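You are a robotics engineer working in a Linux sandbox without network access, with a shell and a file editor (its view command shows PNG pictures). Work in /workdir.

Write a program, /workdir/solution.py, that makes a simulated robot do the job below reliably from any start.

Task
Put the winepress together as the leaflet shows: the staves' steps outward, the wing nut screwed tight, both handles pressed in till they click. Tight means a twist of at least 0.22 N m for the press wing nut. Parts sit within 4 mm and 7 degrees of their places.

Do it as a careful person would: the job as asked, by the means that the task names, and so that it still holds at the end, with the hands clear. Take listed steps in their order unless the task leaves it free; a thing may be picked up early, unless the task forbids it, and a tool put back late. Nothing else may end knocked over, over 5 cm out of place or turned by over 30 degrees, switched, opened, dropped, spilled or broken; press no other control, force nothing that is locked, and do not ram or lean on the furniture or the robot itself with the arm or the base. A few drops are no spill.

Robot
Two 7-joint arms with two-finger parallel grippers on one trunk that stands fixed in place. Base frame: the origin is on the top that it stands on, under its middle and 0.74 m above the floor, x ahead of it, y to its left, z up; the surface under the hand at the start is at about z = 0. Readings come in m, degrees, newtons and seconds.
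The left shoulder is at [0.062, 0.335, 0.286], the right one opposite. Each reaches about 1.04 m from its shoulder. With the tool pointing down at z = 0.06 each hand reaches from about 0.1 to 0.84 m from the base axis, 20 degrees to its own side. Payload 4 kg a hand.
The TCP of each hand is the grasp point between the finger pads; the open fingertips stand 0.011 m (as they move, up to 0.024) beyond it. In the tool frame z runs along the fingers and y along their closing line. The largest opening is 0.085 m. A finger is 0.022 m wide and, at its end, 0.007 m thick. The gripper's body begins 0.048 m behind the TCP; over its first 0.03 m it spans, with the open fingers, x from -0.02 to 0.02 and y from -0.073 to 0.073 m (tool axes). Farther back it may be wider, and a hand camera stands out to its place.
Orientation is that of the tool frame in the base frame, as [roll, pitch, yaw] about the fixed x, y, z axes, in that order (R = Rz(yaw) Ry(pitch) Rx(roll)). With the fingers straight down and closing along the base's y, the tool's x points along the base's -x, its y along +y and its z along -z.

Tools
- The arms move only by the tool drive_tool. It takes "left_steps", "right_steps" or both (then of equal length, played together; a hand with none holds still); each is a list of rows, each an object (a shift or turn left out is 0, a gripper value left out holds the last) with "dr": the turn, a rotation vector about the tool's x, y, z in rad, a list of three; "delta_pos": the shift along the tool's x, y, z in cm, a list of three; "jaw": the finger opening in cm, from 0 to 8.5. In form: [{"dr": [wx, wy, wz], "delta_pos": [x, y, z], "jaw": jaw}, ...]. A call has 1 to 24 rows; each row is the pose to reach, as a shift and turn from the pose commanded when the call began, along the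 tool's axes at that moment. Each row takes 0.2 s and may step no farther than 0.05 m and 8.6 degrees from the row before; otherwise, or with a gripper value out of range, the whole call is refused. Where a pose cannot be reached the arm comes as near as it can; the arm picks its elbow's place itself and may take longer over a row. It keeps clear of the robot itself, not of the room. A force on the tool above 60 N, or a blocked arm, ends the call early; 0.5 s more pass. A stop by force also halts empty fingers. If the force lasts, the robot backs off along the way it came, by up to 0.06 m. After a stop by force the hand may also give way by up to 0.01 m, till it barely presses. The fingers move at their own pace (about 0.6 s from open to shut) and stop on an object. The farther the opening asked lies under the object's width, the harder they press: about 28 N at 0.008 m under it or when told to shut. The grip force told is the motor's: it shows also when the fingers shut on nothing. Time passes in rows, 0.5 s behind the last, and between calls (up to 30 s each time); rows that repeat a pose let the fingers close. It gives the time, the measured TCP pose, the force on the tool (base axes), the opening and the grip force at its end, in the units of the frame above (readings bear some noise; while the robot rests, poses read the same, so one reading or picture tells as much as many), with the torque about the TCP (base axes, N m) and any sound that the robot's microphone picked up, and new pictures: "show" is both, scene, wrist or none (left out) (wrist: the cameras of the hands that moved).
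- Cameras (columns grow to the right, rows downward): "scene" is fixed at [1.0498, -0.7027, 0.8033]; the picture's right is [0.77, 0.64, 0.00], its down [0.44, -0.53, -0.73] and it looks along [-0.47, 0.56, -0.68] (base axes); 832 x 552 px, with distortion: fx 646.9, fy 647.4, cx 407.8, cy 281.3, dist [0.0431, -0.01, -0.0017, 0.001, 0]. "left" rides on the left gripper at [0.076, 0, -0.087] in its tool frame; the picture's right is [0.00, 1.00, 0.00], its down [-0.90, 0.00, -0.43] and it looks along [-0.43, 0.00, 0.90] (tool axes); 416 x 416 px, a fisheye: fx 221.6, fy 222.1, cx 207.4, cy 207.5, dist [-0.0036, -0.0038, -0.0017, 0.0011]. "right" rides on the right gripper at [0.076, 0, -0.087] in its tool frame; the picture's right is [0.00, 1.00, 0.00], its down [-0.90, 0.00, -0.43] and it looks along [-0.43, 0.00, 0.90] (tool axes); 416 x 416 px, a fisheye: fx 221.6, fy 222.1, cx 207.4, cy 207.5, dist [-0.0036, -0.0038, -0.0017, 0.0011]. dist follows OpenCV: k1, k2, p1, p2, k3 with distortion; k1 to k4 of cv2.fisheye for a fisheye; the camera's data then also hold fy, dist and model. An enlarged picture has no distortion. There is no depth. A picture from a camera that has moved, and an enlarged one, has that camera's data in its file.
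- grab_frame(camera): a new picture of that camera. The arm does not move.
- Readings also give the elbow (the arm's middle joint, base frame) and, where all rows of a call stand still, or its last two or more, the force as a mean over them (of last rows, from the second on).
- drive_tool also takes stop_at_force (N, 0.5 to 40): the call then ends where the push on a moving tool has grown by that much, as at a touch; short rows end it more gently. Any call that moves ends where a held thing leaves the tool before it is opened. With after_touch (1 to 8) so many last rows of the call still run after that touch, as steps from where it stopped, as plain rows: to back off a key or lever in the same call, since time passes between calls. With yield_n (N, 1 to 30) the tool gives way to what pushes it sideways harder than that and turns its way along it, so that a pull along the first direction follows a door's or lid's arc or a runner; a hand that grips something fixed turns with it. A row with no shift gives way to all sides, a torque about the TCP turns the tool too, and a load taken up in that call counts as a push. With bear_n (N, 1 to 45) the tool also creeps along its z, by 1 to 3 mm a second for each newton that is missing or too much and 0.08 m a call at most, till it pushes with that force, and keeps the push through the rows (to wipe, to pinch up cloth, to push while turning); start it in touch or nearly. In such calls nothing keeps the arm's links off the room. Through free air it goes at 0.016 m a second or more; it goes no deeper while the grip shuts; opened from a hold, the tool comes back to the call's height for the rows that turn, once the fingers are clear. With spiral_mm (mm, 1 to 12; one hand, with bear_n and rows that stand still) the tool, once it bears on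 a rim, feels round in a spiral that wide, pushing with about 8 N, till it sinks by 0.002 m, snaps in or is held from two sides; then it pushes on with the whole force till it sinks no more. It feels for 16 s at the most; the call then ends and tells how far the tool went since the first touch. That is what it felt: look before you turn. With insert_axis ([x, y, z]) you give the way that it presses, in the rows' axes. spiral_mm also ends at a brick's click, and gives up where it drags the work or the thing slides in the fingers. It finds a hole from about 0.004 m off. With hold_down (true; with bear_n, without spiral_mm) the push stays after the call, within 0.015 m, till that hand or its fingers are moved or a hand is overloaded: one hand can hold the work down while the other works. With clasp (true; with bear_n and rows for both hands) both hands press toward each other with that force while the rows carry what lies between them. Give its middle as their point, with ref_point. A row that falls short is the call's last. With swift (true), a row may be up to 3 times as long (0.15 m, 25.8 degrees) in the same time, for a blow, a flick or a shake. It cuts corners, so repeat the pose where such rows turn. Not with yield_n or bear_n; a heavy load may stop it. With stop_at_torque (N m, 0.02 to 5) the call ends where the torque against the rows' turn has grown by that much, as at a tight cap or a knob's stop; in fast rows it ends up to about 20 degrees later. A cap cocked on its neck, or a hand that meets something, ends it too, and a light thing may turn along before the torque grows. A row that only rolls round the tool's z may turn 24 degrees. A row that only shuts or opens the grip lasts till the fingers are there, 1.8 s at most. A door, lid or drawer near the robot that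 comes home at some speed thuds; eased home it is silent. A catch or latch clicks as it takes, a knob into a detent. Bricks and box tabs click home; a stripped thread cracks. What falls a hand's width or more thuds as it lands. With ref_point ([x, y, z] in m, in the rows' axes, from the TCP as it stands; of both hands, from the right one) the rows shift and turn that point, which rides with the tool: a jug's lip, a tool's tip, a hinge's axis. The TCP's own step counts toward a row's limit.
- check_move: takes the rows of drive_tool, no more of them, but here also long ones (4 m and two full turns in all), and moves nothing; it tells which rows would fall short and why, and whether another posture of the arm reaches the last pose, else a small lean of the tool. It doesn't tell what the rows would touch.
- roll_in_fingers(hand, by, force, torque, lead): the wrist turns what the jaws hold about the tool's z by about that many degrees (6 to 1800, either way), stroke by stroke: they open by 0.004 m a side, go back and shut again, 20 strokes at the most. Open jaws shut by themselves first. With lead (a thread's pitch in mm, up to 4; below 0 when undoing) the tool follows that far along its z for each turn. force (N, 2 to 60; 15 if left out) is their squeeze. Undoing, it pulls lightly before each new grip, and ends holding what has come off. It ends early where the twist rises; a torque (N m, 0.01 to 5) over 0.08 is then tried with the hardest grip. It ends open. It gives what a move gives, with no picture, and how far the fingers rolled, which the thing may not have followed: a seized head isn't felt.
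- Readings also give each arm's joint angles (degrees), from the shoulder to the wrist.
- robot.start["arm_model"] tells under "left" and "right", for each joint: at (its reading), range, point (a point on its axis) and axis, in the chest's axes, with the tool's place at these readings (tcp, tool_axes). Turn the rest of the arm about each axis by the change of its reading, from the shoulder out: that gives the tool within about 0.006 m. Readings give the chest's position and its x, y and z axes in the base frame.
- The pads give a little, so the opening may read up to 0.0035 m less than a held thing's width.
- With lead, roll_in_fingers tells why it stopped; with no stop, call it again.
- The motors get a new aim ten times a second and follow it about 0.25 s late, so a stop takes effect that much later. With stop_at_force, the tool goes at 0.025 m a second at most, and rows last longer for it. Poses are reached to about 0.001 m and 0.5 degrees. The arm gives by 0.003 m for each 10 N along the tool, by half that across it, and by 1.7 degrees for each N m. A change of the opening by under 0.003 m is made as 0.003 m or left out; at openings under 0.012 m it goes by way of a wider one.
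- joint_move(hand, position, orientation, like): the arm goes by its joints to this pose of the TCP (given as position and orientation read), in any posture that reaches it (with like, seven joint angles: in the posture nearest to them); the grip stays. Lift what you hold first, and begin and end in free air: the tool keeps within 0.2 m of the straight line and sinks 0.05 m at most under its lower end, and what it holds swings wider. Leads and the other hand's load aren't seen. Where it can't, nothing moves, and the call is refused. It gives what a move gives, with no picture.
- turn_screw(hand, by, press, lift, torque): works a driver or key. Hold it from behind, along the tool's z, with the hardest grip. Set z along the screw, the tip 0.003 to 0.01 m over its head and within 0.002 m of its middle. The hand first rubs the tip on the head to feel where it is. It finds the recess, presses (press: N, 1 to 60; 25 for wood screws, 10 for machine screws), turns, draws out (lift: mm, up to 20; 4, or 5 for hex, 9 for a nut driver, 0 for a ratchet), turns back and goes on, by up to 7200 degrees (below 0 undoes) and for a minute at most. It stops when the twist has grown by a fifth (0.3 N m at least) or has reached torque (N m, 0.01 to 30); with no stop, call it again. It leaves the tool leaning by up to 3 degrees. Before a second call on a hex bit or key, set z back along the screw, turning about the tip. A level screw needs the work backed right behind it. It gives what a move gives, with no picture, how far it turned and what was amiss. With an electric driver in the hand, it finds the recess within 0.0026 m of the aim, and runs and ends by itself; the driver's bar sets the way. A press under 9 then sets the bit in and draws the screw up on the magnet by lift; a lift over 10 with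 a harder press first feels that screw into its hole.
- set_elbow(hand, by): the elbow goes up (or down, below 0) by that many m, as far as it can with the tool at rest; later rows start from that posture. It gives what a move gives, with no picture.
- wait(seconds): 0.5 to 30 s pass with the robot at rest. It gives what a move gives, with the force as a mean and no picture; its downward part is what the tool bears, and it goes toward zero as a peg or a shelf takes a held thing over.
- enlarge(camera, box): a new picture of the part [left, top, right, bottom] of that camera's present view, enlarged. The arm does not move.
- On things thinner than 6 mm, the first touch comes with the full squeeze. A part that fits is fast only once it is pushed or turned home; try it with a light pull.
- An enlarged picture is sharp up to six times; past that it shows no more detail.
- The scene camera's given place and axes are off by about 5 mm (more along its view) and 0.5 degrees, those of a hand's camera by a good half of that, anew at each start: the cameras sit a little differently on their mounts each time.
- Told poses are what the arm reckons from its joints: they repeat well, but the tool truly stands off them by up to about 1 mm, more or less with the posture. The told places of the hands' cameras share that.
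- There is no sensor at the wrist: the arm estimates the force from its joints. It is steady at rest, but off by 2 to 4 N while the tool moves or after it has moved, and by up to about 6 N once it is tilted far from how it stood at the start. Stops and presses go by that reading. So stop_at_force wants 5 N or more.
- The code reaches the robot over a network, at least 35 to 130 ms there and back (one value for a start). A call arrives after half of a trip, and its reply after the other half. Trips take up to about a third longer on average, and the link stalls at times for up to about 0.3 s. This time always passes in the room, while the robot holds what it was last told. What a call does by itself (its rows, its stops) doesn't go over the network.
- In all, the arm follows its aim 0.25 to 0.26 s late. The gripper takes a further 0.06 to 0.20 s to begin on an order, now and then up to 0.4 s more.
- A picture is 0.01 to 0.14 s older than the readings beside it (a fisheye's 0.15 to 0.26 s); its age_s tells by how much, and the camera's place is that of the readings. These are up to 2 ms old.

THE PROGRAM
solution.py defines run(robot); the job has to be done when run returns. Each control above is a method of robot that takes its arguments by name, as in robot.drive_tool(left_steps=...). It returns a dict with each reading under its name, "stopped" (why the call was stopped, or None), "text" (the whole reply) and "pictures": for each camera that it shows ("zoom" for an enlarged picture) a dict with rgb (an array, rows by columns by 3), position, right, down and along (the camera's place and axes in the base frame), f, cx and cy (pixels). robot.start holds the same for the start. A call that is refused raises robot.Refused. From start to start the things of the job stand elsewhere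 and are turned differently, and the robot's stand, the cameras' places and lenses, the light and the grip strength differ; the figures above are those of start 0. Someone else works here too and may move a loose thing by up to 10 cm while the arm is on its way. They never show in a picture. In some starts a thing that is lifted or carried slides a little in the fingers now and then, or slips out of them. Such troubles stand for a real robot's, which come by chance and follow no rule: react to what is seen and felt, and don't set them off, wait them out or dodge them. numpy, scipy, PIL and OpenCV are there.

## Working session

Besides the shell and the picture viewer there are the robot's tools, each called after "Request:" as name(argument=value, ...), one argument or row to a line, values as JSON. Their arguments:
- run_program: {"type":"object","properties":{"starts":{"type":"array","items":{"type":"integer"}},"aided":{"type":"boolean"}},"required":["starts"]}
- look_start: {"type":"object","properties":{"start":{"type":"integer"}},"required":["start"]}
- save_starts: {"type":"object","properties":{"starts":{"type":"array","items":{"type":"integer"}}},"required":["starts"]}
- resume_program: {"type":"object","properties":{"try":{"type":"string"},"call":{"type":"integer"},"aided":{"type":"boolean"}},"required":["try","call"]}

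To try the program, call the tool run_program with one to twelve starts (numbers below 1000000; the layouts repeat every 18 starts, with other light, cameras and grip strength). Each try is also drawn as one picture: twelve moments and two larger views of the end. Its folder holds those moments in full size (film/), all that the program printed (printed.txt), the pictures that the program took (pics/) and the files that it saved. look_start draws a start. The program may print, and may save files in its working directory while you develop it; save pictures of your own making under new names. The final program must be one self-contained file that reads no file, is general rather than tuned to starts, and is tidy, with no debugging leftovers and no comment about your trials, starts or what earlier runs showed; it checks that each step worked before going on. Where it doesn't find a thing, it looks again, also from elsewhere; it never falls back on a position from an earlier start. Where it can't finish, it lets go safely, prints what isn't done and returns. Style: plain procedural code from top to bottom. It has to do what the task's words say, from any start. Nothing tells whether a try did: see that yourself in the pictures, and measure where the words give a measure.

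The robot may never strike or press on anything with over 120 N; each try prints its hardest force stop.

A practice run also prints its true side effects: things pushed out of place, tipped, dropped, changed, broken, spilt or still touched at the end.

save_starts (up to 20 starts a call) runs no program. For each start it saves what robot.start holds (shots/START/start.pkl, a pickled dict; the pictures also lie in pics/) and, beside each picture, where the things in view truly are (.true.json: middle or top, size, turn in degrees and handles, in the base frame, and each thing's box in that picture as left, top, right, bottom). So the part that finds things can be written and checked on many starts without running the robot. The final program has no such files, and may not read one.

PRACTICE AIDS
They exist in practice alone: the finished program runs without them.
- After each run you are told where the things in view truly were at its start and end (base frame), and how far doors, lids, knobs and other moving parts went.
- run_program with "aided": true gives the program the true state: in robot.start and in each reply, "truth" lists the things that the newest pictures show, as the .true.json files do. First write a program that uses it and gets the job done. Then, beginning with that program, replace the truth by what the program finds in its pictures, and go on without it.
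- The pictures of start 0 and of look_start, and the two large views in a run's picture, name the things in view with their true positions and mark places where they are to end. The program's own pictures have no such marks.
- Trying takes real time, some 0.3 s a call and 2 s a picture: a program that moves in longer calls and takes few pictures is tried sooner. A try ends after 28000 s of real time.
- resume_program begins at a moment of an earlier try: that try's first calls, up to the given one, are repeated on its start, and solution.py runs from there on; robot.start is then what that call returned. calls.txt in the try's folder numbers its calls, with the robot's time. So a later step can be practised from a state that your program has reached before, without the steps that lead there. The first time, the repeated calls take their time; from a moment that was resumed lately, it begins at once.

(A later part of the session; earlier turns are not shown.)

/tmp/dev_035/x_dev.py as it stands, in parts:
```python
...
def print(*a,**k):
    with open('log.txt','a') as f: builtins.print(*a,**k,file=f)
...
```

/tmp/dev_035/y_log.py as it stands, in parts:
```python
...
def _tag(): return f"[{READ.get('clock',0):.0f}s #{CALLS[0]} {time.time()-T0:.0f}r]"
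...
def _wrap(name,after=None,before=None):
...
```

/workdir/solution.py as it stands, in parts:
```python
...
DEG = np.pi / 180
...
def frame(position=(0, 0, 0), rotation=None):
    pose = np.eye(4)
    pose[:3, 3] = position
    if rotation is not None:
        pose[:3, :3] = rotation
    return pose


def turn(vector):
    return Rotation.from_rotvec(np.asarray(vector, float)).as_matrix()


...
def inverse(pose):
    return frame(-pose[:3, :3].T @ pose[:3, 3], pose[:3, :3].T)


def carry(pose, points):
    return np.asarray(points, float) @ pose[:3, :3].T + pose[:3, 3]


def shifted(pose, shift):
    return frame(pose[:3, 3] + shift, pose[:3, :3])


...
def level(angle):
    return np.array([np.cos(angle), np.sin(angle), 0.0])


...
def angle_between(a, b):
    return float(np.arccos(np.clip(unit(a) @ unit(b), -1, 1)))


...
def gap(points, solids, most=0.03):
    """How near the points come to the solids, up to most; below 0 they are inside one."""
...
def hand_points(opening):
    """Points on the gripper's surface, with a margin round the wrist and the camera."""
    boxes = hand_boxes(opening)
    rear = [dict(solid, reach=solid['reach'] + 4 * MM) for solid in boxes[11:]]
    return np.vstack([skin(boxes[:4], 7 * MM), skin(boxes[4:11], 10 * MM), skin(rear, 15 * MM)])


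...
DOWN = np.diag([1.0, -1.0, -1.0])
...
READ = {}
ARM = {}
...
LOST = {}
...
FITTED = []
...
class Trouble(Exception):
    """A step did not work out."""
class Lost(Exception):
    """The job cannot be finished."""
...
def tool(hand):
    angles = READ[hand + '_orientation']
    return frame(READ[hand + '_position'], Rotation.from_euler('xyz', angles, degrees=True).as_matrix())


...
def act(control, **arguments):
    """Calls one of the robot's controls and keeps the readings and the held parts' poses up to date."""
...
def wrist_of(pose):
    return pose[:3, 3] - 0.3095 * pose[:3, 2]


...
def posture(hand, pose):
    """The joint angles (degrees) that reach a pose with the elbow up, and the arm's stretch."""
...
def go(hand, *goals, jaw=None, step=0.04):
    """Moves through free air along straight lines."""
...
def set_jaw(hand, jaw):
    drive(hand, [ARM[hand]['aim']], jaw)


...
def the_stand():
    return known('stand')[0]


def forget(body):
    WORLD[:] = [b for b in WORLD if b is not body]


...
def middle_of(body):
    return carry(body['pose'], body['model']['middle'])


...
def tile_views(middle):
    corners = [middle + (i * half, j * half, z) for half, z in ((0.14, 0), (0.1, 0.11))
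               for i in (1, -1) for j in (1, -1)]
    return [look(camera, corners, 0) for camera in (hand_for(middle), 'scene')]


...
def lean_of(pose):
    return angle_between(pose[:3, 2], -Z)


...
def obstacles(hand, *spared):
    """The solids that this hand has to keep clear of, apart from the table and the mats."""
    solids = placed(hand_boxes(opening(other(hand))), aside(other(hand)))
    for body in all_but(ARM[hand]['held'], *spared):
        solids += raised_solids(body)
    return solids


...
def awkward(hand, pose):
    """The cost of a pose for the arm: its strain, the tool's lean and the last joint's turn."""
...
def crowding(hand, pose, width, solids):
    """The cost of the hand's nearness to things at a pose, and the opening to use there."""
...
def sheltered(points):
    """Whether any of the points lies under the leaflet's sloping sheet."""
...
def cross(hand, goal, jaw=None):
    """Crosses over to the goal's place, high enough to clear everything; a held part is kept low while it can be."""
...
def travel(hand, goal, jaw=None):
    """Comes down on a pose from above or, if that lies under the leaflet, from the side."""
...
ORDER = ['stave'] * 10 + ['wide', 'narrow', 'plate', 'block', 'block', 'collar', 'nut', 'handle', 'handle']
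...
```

```bash
cd /workdir/dev; cat > z_near.py <<'EOF'


RNG=np.random.RandomState(); NEAR={0,1}; SNAP=[]; ELB=[1]
_fp0=find_press
def find_press():
    v=_fp0()
    if SNAP:
        m=LOST[ORDER[len(FITTED)]]*(1,1,0); w=tile_views(m+.05*Z)
        cv2.imwrite(f'drop{SNAP.pop():02d}.jpg',np.hstack([cv2.resize(np.clip(x['image'],0,255).astype('u1')[...,::-1],(416,416)) for x in w]))
    return v
_ins0=insert
def insert(hand):
    k=len(FITTED); arm=ARM[hand]
    if k in NEAR:
        NEAR.discard(k); body=arm['held']; c=the_stand()['pose'][:3,3]; solids=obstacles(hand)
        for _ in range(400):
            a=RNG.uniform(0,6.28); rad=level(a); tan=level(a+RNG.choice([-1,1])*np.pi/2); r=RNG.uniform(.098,.108)
            foot=c+r*rad-.05*tan
            goal=frame(foot+.009*Z,turn(np.cross(Z,tan)*30*DEG)@turn(Z*(a+RNG.choice([0,np.pi]))))
            end=goal@inverse(arm['grip'])
            lying=np.array([foot+s*tan+.01*Z for s in np.linspace(0,.11,8)])
            if awkward(hand,end)<9 and crowding(hand,end,arm['width']+.012,solids)[0]<.5 and gap(lying,solids)>.008 and not sheltered(carry(end,hand_points(.04))) and not sheltered(lying):
                travel(hand,shifted(end,.02*Z)); go(hand,end); arm['held']=None; set_jaw(hand,arm['width']+.02); go(hand,shifted(end,.02*Z))
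                forget(body); LOST['stave']=middle_of(body); print('DROP',k,round(a/DEG),round(r*1000),_tag()); SNAP.append(k)
                raise Trouble('laid by the stand')
    return _ins0(hand)
_le0=lift_elbow
def lift_elbow(hand):
    sh=ARM[hand]['shoulder']
    sw=lambda:angle_between(np.cross(wrist_of(tool(hand))-sh,Z),np.cross(wrist_of(tool(hand))-sh,READ[hand+'_elbow']-sh))/DEG
    if ELB and len(FITTED)==1 and not ARM[hand]['held'] and tool(hand)[2,3]>.3:
        ELB.clear(); r=act('set_elbow',hand=hand,by=-RNG.uniform(.12,.3)); print('ELBOW DOWN',hand,round(sw()),r['text'][-200:])
    a=sw(); n=CALLS[0]; p=tool(hand); _le0(hand)
    if CALLS[0]>n: print('ELBOW',_tag(),hand,round(a),round(sw()),_d(p,tool(hand)),np.round(READ[hand+'_joint angles']),np.round(posture(hand,tool(hand))[0]))
    elif a>20: print('  swung',hand,round(a))
_wrap('best_shove',lambda r,s,b:print('SHOVE',_tag(),middle_of(b)*1000,r and (r[0],r[1][:3,3]*1000,round(lean_of(r[1])/DEG),r[3]*1000)))
def _limit(name):
    f=globals()[name]
    def g(*a):
        if time.time()-T0>LIMIT: raise Lost('test time is up')
        return f(*a)
    globals()[name]=g
LIMIT=1500
for n in('add_part','search_tiles','plan_take'): _limit(n)
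_build0=build
def build(count):
    if count>2: raise Lost('enough')
    _build0(count)
EOF
cp /workdir/solution.py /tmp/final_036_pre.py; EXTRA=z_near ./mk; tail -3 /tmp/mem.log
```

```text
2581 lines
14936  0.4 /process_api --firecracker-init --addr 0.0.0.0:2024 --max-ws-buffer-size 32768 --block-local-connections --lo
 3968  0.0 ps -eo rss,pcpu,args --sort=-rss
```

Request:
run_program(
  starts=[39,45,1,2,3,4],
)

```text
start 39: the program ran to its end; ended at 565 s after 179 calls; force stops 0; side effects: none; picture: runs/036_start39/film.png
truly, at the start (base frame, m): winepress stand middle [0.442, 0.008, 0.088], turned 87.0 degrees; oak stave middle [0.635, -0.417, 0.058], turned 0.0 degrees; oak stave middle [0.635, -0.361, 0.058], turned 0.0 degrees; oak stave middle [0.635, -0.305, 0.058], turned 0.0 degrees; oak stave middle [0.635, -0.249, 0.058], turned 0.0 degrees; oak stave middle [0.635, -0.193, 0.058], turned 0.0 degrees; oak stave middle [0.565, -0.417, 0.058], turned 0.0 degrees; oak stave middle [0.565, -0.361, 0.058], turned 0.0 degrees; oak stave middle [0.565, -0.305, 0.058], turned 0.0 degrees; oak stave middle [0.565, -0.249, 0.058], turned 0.0 degrees; oak stave middle [0.565, -0.193, 0.058], turned 0.0 degrees; press plate middle [0.433, -0.407, 0.031], turned 33.0 degrees; press block middle [0.508, -0.295, 0.021], turned -16.0 degrees; press block middle [0.465, -0.207, 0.021], turned 90.0 degrees; thrust collar middle [0.313, -0.268, 0.005], turned 170.0 degrees; wide hoop middle [0.597, 0.227, 0.015], turned 91.0 degrees
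truly, at the end (base frame, m): winepress stand middle [0.442, 0.008, 0.088], turned 87.0 degrees; oak stave middle [0.635, -0.417, 0.058], turned 0.0 degrees; oak stave middle [0.635, -0.361, 0.058], turned 0.0 degrees; oak stave middle [0.635, -0.305, 0.058], turned 0.0 degrees; oak stave middle [0.635, -0.249, 0.058], turned 0.0 degrees; oak stave middle [0.635, -0.193, 0.058], turned 0.0 degrees; oak stave middle [0.566, 0.019, 0.012], turned 146.0 degrees; oak stave middle [0.565, -0.361, 0.058], turned 0.0 degrees; oak stave middle [0.565, -0.305, 0.058], turned 0.0 degrees; oak stave middle [0.565, -0.249, 0.058], turned 0.0 degrees; oak stave middle [0.565, -0.193, 0.058], turned 0.0 degrees; press plate middle [0.433, -0.407, 0.031], turned 33.0 degrees; press block middle [0.508, -0.295, 0.021], turned -16.0 degrees; press block middle [0.465, -0.207, 0.021], turned 90.0 degrees; thrust collar middle [0.313, -0.268, 0.005], turned 170.0 degrees; wide hoop middle [0.597, 0.227, 0.015], turned 91.0 degrees

start 45: the program ran to its end; ended at 612 s after 300 calls; force stops 0; side effects: none; picture: runs/036_start45/film.png
truly, at the start (base frame, m): winepress stand middle [0.528, -0.058, 0.088], turned -178.0 degrees; oak stave middle [0.685, -0.467, 0.058], turned 0.0 degrees; oak stave middle [0.685, -0.411, 0.058], turned 0.0 degrees; oak stave middle [0.685, -0.355, 0.058], turned 0.0 degrees; oak stave middle [0.685, -0.299, 0.058], turned 0.0 degrees; oak stave middle [0.685, -0.243, 0.058], turned 0.0 degrees; oak stave middle [0.615, -0.467, 0.058], turned 0.0 degrees; oak stave middle [0.615, -0.411, 0.058], turned 0.0 degrees; oak stave middle [0.615, -0.355, 0.058], turned 0.0 degrees; oak stave middle [0.615, -0.299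, 0.058], turned 0.0 degrees; oak stave middle [0.615, -0.243, 0.058], turned 0.0 degrees; press plate middle [0.475, -0.437, 0.031], turned 90.0 degrees; press block middle [0.527, -0.298, 0.021], turned 155.0 degrees; press block middle [0.52, -0.206, 0.018], turned 90.0 degrees; thrust collar middle [0.406, -0.263, 0.013], turned -18.0 degrees; wide hoop middle [0.629, 0.185, 0.015], turned -91.0 degrees
truly, at the end (base frame, m): winepress stand middle [0.528, -0.058, 0.088], turned -178.0 degrees; oak stave middle [0.685, -0.467, 0.058], turned 0.0 degrees; oak stave middle [0.685, -0.411, 0.058], turned 0.0 degrees; oak stave middle [0.685, -0.355, 0.058], turned 0.0 degrees; oak stave middle [0.685, -0.299, 0.058], turned 0.0 degrees; oak stave middle [0.685, -0.243, 0.058], turned 0.0 degrees; oak stave middle [0.573, -0.032, 0.086], turned 39.0 degrees; oak stave middle [0.615, -0.411, 0.058], turned 0.0 degrees; oak stave middle [0.615, -0.355, 0.058], turned 0.0 degrees; oak stave middle [0.585, -0.064, 0.086], turned 2.0 degrees; oak stave middle [0.572, 0.03, 0.012], turned 53.0 degrees; press plate middle [0.475, -0.437, 0.031], turned 90.0 degrees; press block middle [0.527, -0.298, 0.021], turned 155.0 degrees; press block middle [0.52, -0.206, 0.018], turned 90.0 degrees; thrust collar middle [0.406, -0.263, 0.013], turned -18.0 degrees; wide hoop middle [0.629, 0.185, 0.015], turned -91.0 degrees

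start 1: the program ran to its end; ended at 521 s after 260 calls; force stops 0; side effects: none; picture: runs/036_start1/film.png
truly, at the start (base frame, m): winepress stand middle [0.5, -0.012, 0.088], turned -89.0 degrees; oak stave middle [0.685, -0.417, 0.058], turned 0.0 degrees; oak stave middle [0.685, -0.361, 0.058], turned 0.0 degrees; oak stave middle [0.685, -0.305, 0.058], turned 0.0 degrees; oak stave middle [0.685, -0.249, 0.058], turned 0.0 degrees; oak stave middle [0.685, -0.193, 0.058], turned 0.0 degrees; oak stave middle [0.615, -0.417, 0.058], turned 0.0 degrees; oak stave middle [0.615, -0.361, 0.058], turned 0.0 degrees; oak stave middle [0.615, -0.305, 0.058], turned 0.0 degrees; oak stave middle [0.615, -0.249, 0.058], turned 0.0 degrees; oak stave middle [0.615, -0.193, 0.058], turned 0.0 degrees; press plate middle [0.475, -0.387, 0.031], turned 90.0 degrees; press block middle [0.525, -0.258, 0.021], turned -92.0 degrees; press block middle [0.476, -0.151, 0.018], turned 116.0 degrees; thrust collar middle [0.456, -0.278, 0.013], turned 126.0 degrees; wide hoop middle [0.659, 0.244, 0.015], turned 5.0 degrees
truly, at the end (base frame, m): winepress stand middle [0.5, -0.012, 0.088], turned -89.0 degrees; oak stave middle [0.685, -0.417, 0.058], turned 0.0 degrees; oak stave middle [0.685, -0.361, 0.058], turned 0.0 degrees; oak stave middle [0.685, -0.305, 0.058], turned 0.0 degrees; oak stave middle [0.685, -0.249, 0.058], turned 0.0 degrees; oak stave middle [0.685, -0.193, 0.058], turned 0.0 degrees; oak stave middle [0.377, -0.038, 0.009], turned 171.0 degrees; oak stave middle [0.615, -0.361, 0.058], turned 0.0 degrees; oak stave middle [0.615, -0.305, 0.058], turned 0.0 degrees; oak stave middle [0.54, 0.034, 0.086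], turned 56.0 degrees; oak stave middle [0.561, 0.007, 0.086], turned 19.0 degrees; press plate middle [0.475, -0.387, 0.031], turned 90.0 degrees; press block middle [0.525, -0.258, 0.021], turned -92.0 degrees; press block middle [0.476, -0.151, 0.018], turned 116.0 degrees; thrust collar middle [0.456, -0.278, 0.013], turned 126.0 degrees; wide hoop middle [0.659, 0.244, 0.015], turned 5.0 degrees

start 2: the program ran to its end; ended at 649 s after 295 calls; force stops 0; side effects: none; picture: runs/036_start2/film.png
truly, at the start (base frame, m): winepress stand middle [0.521, 0.005, 0.088], turned -84.0 degrees; oak stave middle [0.585, -0.417, 0.058], turned 0.0 degrees; oak stave middle [0.585, -0.361, 0.058], turned 0.0 degrees; oak stave middle [0.585, -0.305, 0.058], turned 0.0 degrees; oak stave middle [0.585, -0.249, 0.058], turned 0.0 degrees; oak stave middle [0.585, -0.193, 0.058], turned 0.0 degrees; oak stave middle [0.515, -0.417, 0.058], turned 0.0 degrees; oak stave middle [0.515, -0.361, 0.058], turned 0.0 degrees; oak stave middle [0.515, -0.305, 0.058], turned 0.0 degrees; oak stave middle [0.515, -0.249, 0.058], turned 0.0 degrees; oak stave middle [0.515, -0.193, 0.058], turned 0.0 degrees; press plate middle [0.375, -0.387, 0.031], turned 90.0 degrees; press block middle [0.415, -0.285, 0.021], turned 90.0 degrees; press block middle [0.408, -0.147, 0.017], turned -92.0 degrees; thrust collar middle [0.268, -0.276, 0.005], turned -81.0 degrees; wide hoop middle [0.549, 0.231, 0.015], turned 89.0 degrees
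truly, at the end (base frame, m): winepress stand middle [0.521, 0.005, 0.088], turned -84.0 degrees; oak stave middle [0.585, -0.417, 0.058], turned 0.0 degrees; oak stave middle [0.585, -0.361, 0.058], turned 0.0 degrees; oak stave middle [0.585, -0.305, 0.058], turned 0.0 degrees; oak stave middle [0.585, -0.249, 0.058], turned 0.0 degrees; oak stave middle [0.585, -0.193, 0.058], turned 0.0 degrees; oak stave middle [0.401, -0.023, 0.012], turned -129.0 degrees; oak stave middle [0.515, -0.361, 0.058], turned 0.0 degrees; oak stave middle [0.515, -0.305, 0.058], turned 0.0 degrees; oak stave middle [0.515, -0.249, 0.058], turned 0.0 degrees; oak stave middle [0.581, 0.029, 0.086], turned 24.0 degrees; press plate middle [0.375, -0.387, 0.031], turned 90.0 degrees; press block middle [0.415, -0.285, 0.021], turned 90.0 degrees; press block middle [0.408, -0.147, 0.017], turned -92.0 degrees; thrust collar middle [0.268, -0.276, 0.005], turned -81.0 degrees; wide hoop middle [0.549, 0.231, 0.015], turned 89.0 degrees

start 3: the program ran to its end; ended at 630 s after 277 calls; force stops 0; side effects: none; picture: runs/036_start3/film.png
truly, at the start (base frame, m): winepress stand middle [0.442, 0.008, 0.088], turned 87.0 degrees; oak stave middle [0.635, -0.417, 0.058], turned 0.0 degrees; oak stave middle [0.635, -0.361, 0.058], turned 0.0 degrees; oak stave middle [0.635, -0.305, 0.058], turned 0.0 degrees; oak stave middle [0.635, -0.249, 0.058], turned 0.0 degrees; oak stave middle [0.635, -0.193, 0.058], turned 0.0 degrees; oak stave middle [0.565, -0.417, 0.058], turned 0.0 degrees; oak stave middle [0.565, -0.361, 0.058], turned 0.0 degrees; oak stave middle [0.565, -0.305, 0.058], turned 0.0 degrees; oak stave middle [0.565, -0.249, 0.058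], turned 0.0 degrees; oak stave middle [0.565, -0.193, 0.058], turned 0.0 degrees; press plate middle [0.433, -0.407, 0.031], turned 33.0 degrees; press block middle [0.508, -0.295, 0.021], turned -16.0 degrees; press block middle [0.465, -0.207, 0.021], turned 90.0 degrees; thrust collar middle [0.313, -0.268, 0.005], turned 170.0 degrees; wide hoop middle [0.597, 0.227, 0.015], turned 91.0 degrees
truly, at the end (base frame, m): winepress stand middle [0.442, 0.008, 0.088], turned 87.0 degrees; oak stave middle [0.635, -0.417, 0.058], turned 0.0 degrees; oak stave middle [0.635, -0.361, 0.058], turned 0.0 degrees; oak stave middle [0.635, -0.305, 0.058], turned 0.0 degrees; oak stave middle [0.635, -0.249, 0.058], turned 0.0 degrees; oak stave middle [0.635, -0.193, 0.058], turned 0.0 degrees; oak stave middle [0.468, 0.052, 0.086], turned 51.0 degrees; oak stave middle [0.565, -0.361, 0.058], turned 0.0 degrees; oak stave middle [0.565, -0.305, 0.058], turned 0.0 degrees; oak stave middle [0.565, -0.249, 0.058], turned 0.0 degrees; oak stave middle [0.591, 0.236, 0.058], turned 81.0 degrees; press plate middle [0.433, -0.407, 0.031], turned 33.0 degrees; press block middle [0.508, -0.295, 0.021], turned -16.0 degrees; press block middle [0.465, -0.207, 0.021], turned 90.0 degrees; thrust collar middle [0.313, -0.268, 0.005], turned 170.0 degrees; wide hoop middle [0.597, 0.227, 0.015], turned 91.0 degrees

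start 4: the program ran to its end; ended at 578 s after 259 calls; force stops 0; side effects: none; picture: runs/036_start4/film.png
truly, at the start (base frame, m): winepress stand middle [0.562, 0.081, 0.088], turned -155.0 degrees; oak stave middle [0.685, -0.317, 0.058], turned 0.0 degrees; oak stave middle [0.685, -0.261, 0.058], turned 0.0 degrees; oak stave middle [0.685, -0.205, 0.058], turned 0.0 degrees; oak stave middle [0.685, -0.149, 0.058], turned 0.0 degrees; oak stave middle [0.685, -0.093, 0.058], turned 0.0 degrees; oak stave middle [0.615, -0.317, 0.058], turned 0.0 degrees; oak stave middle [0.615, -0.261, 0.058], turned 0.0 degrees; oak stave middle [0.615, -0.205, 0.058], turned 0.0 degrees; oak stave middle [0.615, -0.149, 0.058], turned 0.0 degrees; oak stave middle [0.615, -0.093, 0.058], turned 0.0 degrees; press plate middle [0.457, -0.315, 0.031], turned 103.0 degrees; press block middle [0.537, -0.181, 0.021], turned 104.0 degrees; press block middle [0.515, -0.107, 0.021], turned 90.0 degrees; thrust collar middle [0.439, -0.215, 0.013], turned -151.0 degrees; wide hoop middle [0.66, 0.368, 0.015], turned -99.0 degrees
truly, at the end (base frame, m): winepress stand middle [0.562, 0.081, 0.088], turned -155.0 degrees; oak stave middle [0.685, -0.317, 0.058], turned 0.0 degrees; oak stave middle [0.685, -0.261, 0.058], turned 0.0 degrees; oak stave middle [0.685, -0.205, 0.058], turned 0.0 degrees; oak stave middle [0.685, -0.149, 0.058], turned 0.0 degrees; oak stave middle [0.685, -0.093, 0.058], turned 0.0 degrees; oak stave middle [0.616, 0.096, 0.086], turned 25.0 degrees; oak stave middle [0.615, -0.261, 0.058], turned 0.0 degrees; oak stave middle [0.615, -0.205, 0.058], turned 0.0 degrees; oak stave middle [0.615, -0.149,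 0.058], turned 0.0 degrees; oak stave middle [0.47, -0.007, 0.012], turned 179.0 degrees; press plate middle [0.457, -0.315, 0.031], turned 103.0 degrees; press block middle [0.537, -0.181, 0.021], turned 104.0 degrees; press block middle [0.43, -0.099, 0.021], turned 76.0 degrees; thrust collar middle [0.439, -0.215, 0.013], turned -151.0 degrees; wide hoop middle [0.66, 0.368, 0.015], turned -99.0 degrees
```

```bash
cd /workdir/runs; for s in 39 45 1 2 3 4; do echo "#### $s"; grep -vE "^  (watch|legs|seat|push|sight)" 036_start$s/log.txt | grep -v "^world \[[0-9]*s #[0-9]* [0-9]*r\] stand" | cut -c1-260; done
```

```text
#### 39
== 0 stave [56s #47 195r]
  take [88s #50 209r] right [ 561.09 -415.84  113.11] cost 1.2 crowd 0.0 lean 0,0 w 11 jaw 23 
DROP 0 325 103 [110s #65 255r]
Trying again: laid by the stand.
  review [116s #73 268r] 
world [116s #85 434r]  {'stave': 1}
world [116s #97 860r] stave(520,-45,9;147,93|0.83) {}
  swung right 24
Trying again: the stave is not where it was seen.
  review [412s #119 1095r] 
world [412s #131 1260r] stave(521,-44,13;146,88|0.89) {}
  study [489s #146 1418r] [519.67 -44.88  12.8 ] up [ 0.    1.   -0.02] low -0.3 0.81
SHOVE [489s #146 1450r] [519.67 -44.88  12.8 ] ('right', array([ 487.72, -111.26,   30.83]), 24, array([44.28, 66.63,  0.  ]))
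Trying again: the stave lay too close to the stand.
  review [542s #157 1565r] 
world [542s #176 1647r]  {'stave': 1}
Stopped: test time is up. Not done: stave, stave, stave, stave, stave, stave, stave, stave, stave, stave, wide hoop, narrow hoop, press plate, press block, press block, thrust collar, wing nut, handle, handle.
END [542s #176 1647r] 0 stand [432.7    9.58  -0.  ] [ 0.    0.   87.34]
#### 45
== 0 stave [53s #47 191r]
Trying again: the rack may have moved.
  review [90s #75 272r] 
  take [116s #78 284r] right [ 612.38 -466.78  113.11] cost 1.2 crowd 0.0 lean 0,0 w 11 jaw 23 
DROP 0 80 102 [134s #92 321r]
Trying again: laid by the stand.
  review [140s #100 335r] 
world [140s #112 446r] stave(571,62,12;78,95|0.96) {}
  swung left 21
  study [203s #126 508r] [572.05  62.31  11.98] up [-0.92 -0.37 -0.08] low 0.6 0.95
  take [203s #126 564r] left [606.77  55.35  36.86] cost 12.4 crowd 0.7 lean 22,3 w 24 jaw 36 RELAY
  study [277s #158 687r] [635.8  177.31  15.97] up [-1.   -0.03 -0.07] low 7.9 0.96
  take [277s #158 710r] left [643.65 222.53  35.62] cost 6.7 crowd 0.0 lean 42,52 w 24 jaw 36 RELAY
  swung left 36
  take [357s #189 852r] right [ 437.81 -332.6   113.11] cost 1.1 crowd 0.0 lean 0,0 w 11 jaw 23 
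  swung right 27
== 1 stave [382s #213 927r]
  take [386s #216 937r] right [ 612.05 -242.85  113.11] cost 1.1 crowd 0.0 lean 0,0 w 11 jaw 23 
DROP 1 63 98 [406s #233 998r]
Trying again: laid by the stand.
ELBOW DOWN right 81 bow: [0.289, -0.5361, 0.573]
right hand out of reach, approached as far as the arm can: row 1
chest position: [-0.0001, -0.0001, 0.2858]
chest axes: [[1.0, 0.0, 0.0], [0.0, 1.0, 0.0], [0.0, 0.0, 1.0]]
ELBOW [423s #238 1030r] right 81 16 [-0.3  0.   0.9] [-0.1  0.1  0. ] [-26.  16. -39.  72.  10.  95. -11.] [ 1. 12.  0. 74.  0. 94. -1.]
  review [424s #244 1038r] 
world [424s #256 1094r]  {'stave': 1}
world [424s #268 1515r]  {'stave': 1}
ELBOW [582s #270 1551r] right 42 2 [0.  0.  0.2] [-0.   0.1  0.3] [  2.  39.   2.  32.  -1. 110.  89.] [  2.  37.   0.  34.  -0. 108.  89.]
  take [584s #272 1556r] right [ 612.14 -298.71  113.11] cost 1.1 crowd 0.0 lean 0,0 w 11 jaw 23 
Stopped: enough. Not done: stave, stave, stave, stave, stave, stave, stave, stave, wide hoop, narrow hoop, press plate, press block, press block, thrust collar, wing nut, handle, handle.
END [612s #297 1637r] 2 stand [529.12 -65.44   0.  ] [  -0.     -0.   -177.95]
    stave r 55.4 z 37.2 tilt 0.3 yaw -143.5;    stave r 55.5 z 36.5 tilt 0.3 yaw 179.7;
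#### 1
== 0 stave [54s #47 177r]
  take [85s #50 190r] right [ 611.86 -194.13  113.11] cost 1.1 crowd 0.0 lean 0,0 w 11 jaw 23 
DROP 0 63 106 [105s #65 228r]
Trying again: laid by the stand.
  review [111s #73 241r] 
world [111s #85 391r] stave(548,83,13;-114,91|0.94) {'block': 1}
  swung left 23
  study [184s #100 444r] [548.94  83.5   11.33] up [0.   1.   0.01] low -1.0 0.93
SHOVE [184s #100 516r] [548.94  83.5   11.33] ('left', array([487.35, 115.2 ,  32.21]), 12, array([ 73.67, -31.2 ,   0.  ]))
Trying again: the stave lay too close to the stand.
  review [236s #111 589r] 
  swung left 23
  study [256s #124 626r] [621.39  50.64  10.41] up [0.01 1.   0.01] low -2.1 0.93
  take [256s #124 652r] left [590.32  68.8   37.79] cost 6.5 crowd 0.6 lean 1,0 w 11 jaw 17 RELAY
  swung left 22
  swung left 25
  swung left 29
  study [326s #155 777r] [580.88 337.11  20.19] up [-0.    1.    0.01] low 7.7 0.98
  take [326s #155 777r] left [554.1  297.76  35.99] cost 4.0 crowd 0.0 lean 37,52 w 11 jaw 23 
  swung left 27
  swung left 46
== 1 stave [368s #181 869r]
ELBOW DOWN left 80 ght_joint angles: [18.9, 11.9, 23.3, 74.9, -4.7, 94.1, 3.5]
right_elbow: [0.1471, -0.3071, 0.697]
chest position: [0.0001, -0.0, 0.2859]
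chest axes: [[1.0, 0.0, 0.0], [0.0, 1.0, 0.0], [0.0, 0.0, 1.0]]
ELBOW [382s #185 896r] left 80 14 [-0.2  0.3  0.3] [-0.  -0.1  0. ] [-26.  15. -38.  73.   9.  95. -10.] [ 2. 12.  0. 74. -0. 94. -2.]
  swung right 26
  take [389s #189 911r] right [ 611.35 -415.44  113.11] cost 1.2 crowd 0.0 lean 0,0 w 11 jaw 23 
  swung right 25
DROP 1 205 104 [413s #204 979r]
Trying again: laid by the stand.
  review [421s #212 1001r] 
world [421s #214 1018r] stave(376,-39,10;62,88|1.18) {'block': 1}
  swung right 26
  study [460s #228 1111r] [376.07 -38.36   7.92] up [1.   0.02 0.  ] low -0.9 0.84
SHOVE [460s #228 1130r] [376.07 -38.36   7.92] None
  take [492s #232 1188r] right [ 610.96 -247.94  113.11] cost 1.2 crowd 0.0 lean 0,0 w 11 jaw 23 
Stopped: enough. Not done: stave, stave, stave, stave, stave, stave, stave, stave, wide hoop, narrow hoop, press plate, press block, press block, thrust collar, wing nut, handle, handle.
END [521s #257 1270r] 2 stand [507.13 -11.11  -0.  ] [  0.     0.   -88.76]
    stave r 55.8 z 36.7 tilt 0.1 yaw 108.0;    stave r 55.4 z 36.6 tilt 0.2 yaw 143.2;
#### 2
== 0 stave [54s #47 182r]
  take [85s #50 195r] right [ 512.14 -193.61  113.11] cost 1.2 crowd 0.0 lean 0,0 w 11 jaw 23 
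DROP 0 78 106 [107s #66 237r]
Trying again: laid by the stand.
  review [114s #74 250r] 
world [114s #86 374r] stave(539,111,9;-53,94|0.86) {}
  study [183s #100 535r] [539.13 110.73  11.09] up [ 1.   -0.04  0.01] low 1.6 0.81
SHOVE [183s #100 557r] [539.13 110.73  11.09] ('left', array([610.4 , 109.31,  29.66]), 12, array([-79.66,   7.41,   0.  ]))
Trying again: the stave lay too close to the stand.
  review [240s #112 639r] 
  study [268s #127 695r] [460.8  116.08   8.41] up [-1.   -0.03 -0.08] low 0.4 0.89
  take [268s #127 711r] left [447.36 116.19  32.96] cost 10.5 crowd 0.1 lean 5,5 w 24 jaw 36 RELAY
  study [351s #163 858r] [ 461.02 -235.98   15.85] up [-1.    0.01 -0.08] low 8.1 0.97
  take [351s #163 876r] right [ 437.4  -195.01   33.88] cost 6.6 crowd 0.0 lean 49,45 w 24 jaw 36 RELAY
  swung right 22
  swung right 31
  swung right 46
  swung right 56
      [410s #186 1026r] lower r [424.3 224.4 105.2] F [-0.3  0.7 -0.4] Tz -0.32 o 0.024 stopped in row 6 (right hand): the force on the tool changed by as much as was asked; the commanded pose now lies on the row's line, as far along as the tool got
  take [425s #194 1061r] left [416.4  239.34 113.11] cost 1.0 crowd 0.0 lean 0,0 w 11 jaw 23 
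== 1 stave [448s #216 1131r]
ELBOW DOWN left 82 t_joint angles: [-22.2, 14.5, -32.4, 73.2, 7.6, 94.6, -8.8]
right_elbow: [0.1519, -0.374, 0.694]
chest position: [-0.0001, -0.0, 0.2858]
chest axes: [[1.0, 0.0, 0.0], [0.0, 1.0, 0.0], [0.0, 0.0, 1.0]]
ELBOW [462s #220 1157r] left 82 12 [-0.4  0.1  0.1] [ 0.1  0.1 -0. ] [-23.  15. -34.  73.   8.  95.  -9.] [ 2. 12.  0. 74. -0. 94. -2.]
  take [469s #224 1170r] right [ 512.24 -416.55  113.11] cost 1.1 crowd 0.0 lean 0,0 w 11 jaw 23 
  swung right 33
DROP 1 233 106 [493s #239 1237r]
Trying again: laid by the stand.
  review [503s #248 1263r] 
world [503s #260 1439r] stave(465,-78,16;-130,93|0.91) {}
  swung right 31
ELBOW [574s #269 1472r] right 47 9 [ 0.  -0.1  0. ] [ 0.08  0.12 -0.  ] [ 18.  37. -13. 100.  11.  45.  65.] [ 27.  35.   0. 102.   0.  43.  75.]
  study [580s #275 1495r] [461.15 -74.41  10.56] up [0.13 0.99 0.  ] low -2.5 0.85
SHOVE [580s #275 1526r] [461.15 -74.41  10.56] ('left', array([ 513.27, -122.87,   29.7 ]), 12, array([-62.4 ,  50.06,   0.  ]))
ELBOW [624s #280 1606r] left 43 34 [-0.2  0.2  0.5] [-0.14 -0.02 -0.02] [ 43.  46. -36.  25.  40. 103.  73.] [ 51.  44.   0.  24.  12. 101.  80.]
Trying again: the stave lay too close to the stand.
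  review [649s #292 1671r] 
Stopped: test time is up. Not done: stave, stave, stave, stave, stave, stave, stave, stave, stave, wide hoop, narrow hoop, press plate, press block, press block, thrust collar, wing nut, handle, handle.
END [649s #292 1671r] 1 stand [529.8    5.78  -0.  ] [ -0.   0. -84.]
    stave r 55.2 z 36.2 tilt 0.2 yaw 108.0;
#### 3
== 0 stave [55s #47 193r]
  take [86s #50 210r] right [ 562.47 -416.87  113.11] cost 1.2 crowd 0.0 lean 0,0 w 11 jaw 23 
DROP 0 0 101 [109s #67 256r]
Trying again: laid by the stand.
  review [120s #78 275r] 
world [120s #90 469r] stave(551,-67,11;12,88|0.86) {}
  swung right 26
  study [210s #103 544r] [550.12 -65.16  10.97] up [-0.04 -1.    0.  ] low -1.5 0.84
  take [210s #103 596r] right [539.88 -30.65  38.33] cost 6.9 crowd 0.6 lean 2,0 w 11 jaw 17 RELAY
      [259s #118 673r] lower r [ 422.5 -275.9   46.2] F [-0.4 -1.3  1. ] Tz 0.0 o 0.0139 stopped in row 6 (right hand): the force on the tool changed by as much as was asked; the commanded pose now lies on the row's line, as far along as the tool got
  swung right 21
ELBOW [278s #133 707r] right 41 14 [-0.9 -0.1  0. ] [-0.  -0.  -0.1] [-26.  30. -25.  95.  -4.  69. 129.] [ -9.  28.   0.  95. -15.  71. 140.]
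  study [279s #135 724r] [ 441.7  -306.11   21.23] up [-0.03 -1.    0.02] low 7.8 0.86
  take [279s #135 724r] right [ 415.71 -266.57   37.65] cost 3.0 crowd 0.0 lean 36,52 w 11 jaw 23 
  swung right 25
  swung right 42
== 1 stave [317s #160 807r]
  take [324s #164 819r] right [ 561.76 -195.89  113.11] cost 1.1 crowd 0.0 lean 0,0 w 11 jaw 23 
  swung right 24
  swung right 31
DROP 1 244 102 [343s #179 859r]
Trying again: laid by the stand.
ELBOW DOWN right 82 t angles: [-39.3, 48.1, -111.2, 72.5, 51.5, 117.3, -50.9]
right_elbow: [0.29, -0.5369, 0.571]
chest position: [-0.0001, -0.0002, 0.2857]
chest axes: [[1.0, 0.0, 0.0], [0.0, 1.0, 0.0], [0.0, 0.0, 1.0]]
ELBOW [359s #184 884r] right 82 14 [-0.2  0.4  0.4] [0. 0. 0.] [-25.  15. -37.  73.  10.  95. -10.] [ 2. 13.  0. 73.  0. 94. -2.]
  review [360s #190 890r] 
world [360s #202 1042r] stave(397,-90,12;62,90|0.82) {}
  swung right 31
ELBOW [434s #210 1099r] right 47 12 [-0.1  0.1  0.1] [ 0.  -0.  -0.1] [ 16.  33. -19. 112.  17.  38.  60.] [ 30.  31.   0. 112.  -0.  37.  76.]
Trying again: the stave is not where it was seen.
  review [481s #223 1276r] 
world [481s #235 1449r] stave(397,-90,13;62,90|0.85) {}
  study [561s #249 1566r] [397.05 -89.88  11.8 ] up [-0.01  1.    0.01] low -0.6 0.78
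  take [561s #249 1591r] right [ 437.82 -114.46   28.08] cost 5.0 crowd 0.5 lean 37,53 w 11 jaw 23 RELAY
Stopped: test time is up. Not done: stave, stave, stave, stave, stave, stave, stave, stave, stave, wide hoop, narrow hoop, press plate, press block, press block, thrust collar, wing nut, handle, handle.
END [630s #274 1751r] 1 stand [432.84   7.73   0.  ] [ 0.   0.  87.3]
    stave r 55.7 z 37.1 tilt 0.2 yaw -35.5;
#### 4
== 0 stave [54s #47 182r]
  take [84s #50 193r] right [ 608.65 -317.66  110.62] cost 2.2 crowd 0.0 lean 12,12 w 24 jaw 36 
DROP 0 227 101 [102s #64 235r]
Trying again: laid by the stand.
  review [108s #72 248r] 
world [108s #84 452r] stave(507,-11,13;46,89|0.99) {}
  swung right 32
ELBOW [206s #97 496r] right 37 14 [ 0.1  0.1 -0.2] [0. 0. 0.] [ 10.  36. -22.  87.  -7.  53.  73.] [ 24.  34.   0.  87. -23.  56.  85.]
  study [206s #99 517r] [506.26 -10.75  10.48] up [ 0.01  1.   -0.  ] low -1.7 0.83
  take [206s #99 575r] right [529.89 -38.14  37.51] cost 6.9 crowd 0.5 lean 1,0 w 11 jaw 17 RELAY
  swung right 21
  study [279s #132 714r] [ 475.82 -191.23   20.14] up [0.   1.   0.01] low 7.8 0.93
  take [279s #132 739r] right [ 454.75 -148.5    36.01] cost 4.8 crowd 0.0 lean 37,53 w 11 jaw 23 RELAY
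  take [354s #161 873r] left [665.88 370.67 113.11] cost 1.0 crowd 0.0 lean 0,0 w 11 jaw 23 
== 1 stave [376s #183 943r]
  take [380s #186 953r] left [612.47 -89.34 114.93] cost 2.5 crowd 0.0 lean 12,12 w 11 jaw 23 
  swung left 29
DROP 1 171 99 [403s #201 1017r]
Trying again: laid by the stand.
ELBOW DOWN left 80 ght_joint angles: [2.7, 11.8, 2.0, 74.0, -0.6, 94.1, -0.5]
right_elbow: [0.1469, -0.3309, 0.6978]
chest position: [0.0, -0.0001, 0.2859]
chest axes: [[1.0, 0.0, 0.0], [0.0, 1.0, 0.0], [0.0, 0.0, 1.0]]
ELBOW [416s #205 1044r] left 80 18 [0.  0.  0.1] [0.  0.1 0. ] [ 40.  15.  54.  75. -12.  96.  12.] [ 2. 12.  0. 74.  0. 94. -2.]
  review [417s #211 1052r] 
world [417s #223 1254r] stave(472,73,12;179,89|0.81) {}
ELBOW [510s #237 1329r] left 62 17 [-0.5  0.4 -0.5] [-0.1  0.  -0.1] [  57.   41.   26.   76.    0.   77. -123.] [  43.   41.    0.   74.   15.   79. -136.]
  study [511s #239 1341r] [471.83  73.07  12.48] up [-0.02 -1.    0.  ] low 0.2 0.87
SHOVE [511s #239 1403r] [471.83  73.07  12.48] ('right', array([462.9 , 142.25,  28.43]), 24, array([ -1.39, -79.99,   0.  ]))
Trying again: the stave lay too close to the stand.
  review [578s #256 1546r] 
Stopped: test time is up. Not done: stave, stave, stave, stave, stave, stave, stave, stave, stave, wide hoop, narrow hoop, press plate, press block, press block, thrust collar, wing nut, handle, handle.
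END [578s #256 1546r] 1 stand [566.51  72.05   0.  ] [   0.     -0.   -155.39]
    stave r 55.4 z 36.5 tilt 0.2 yaw 179.8;
```

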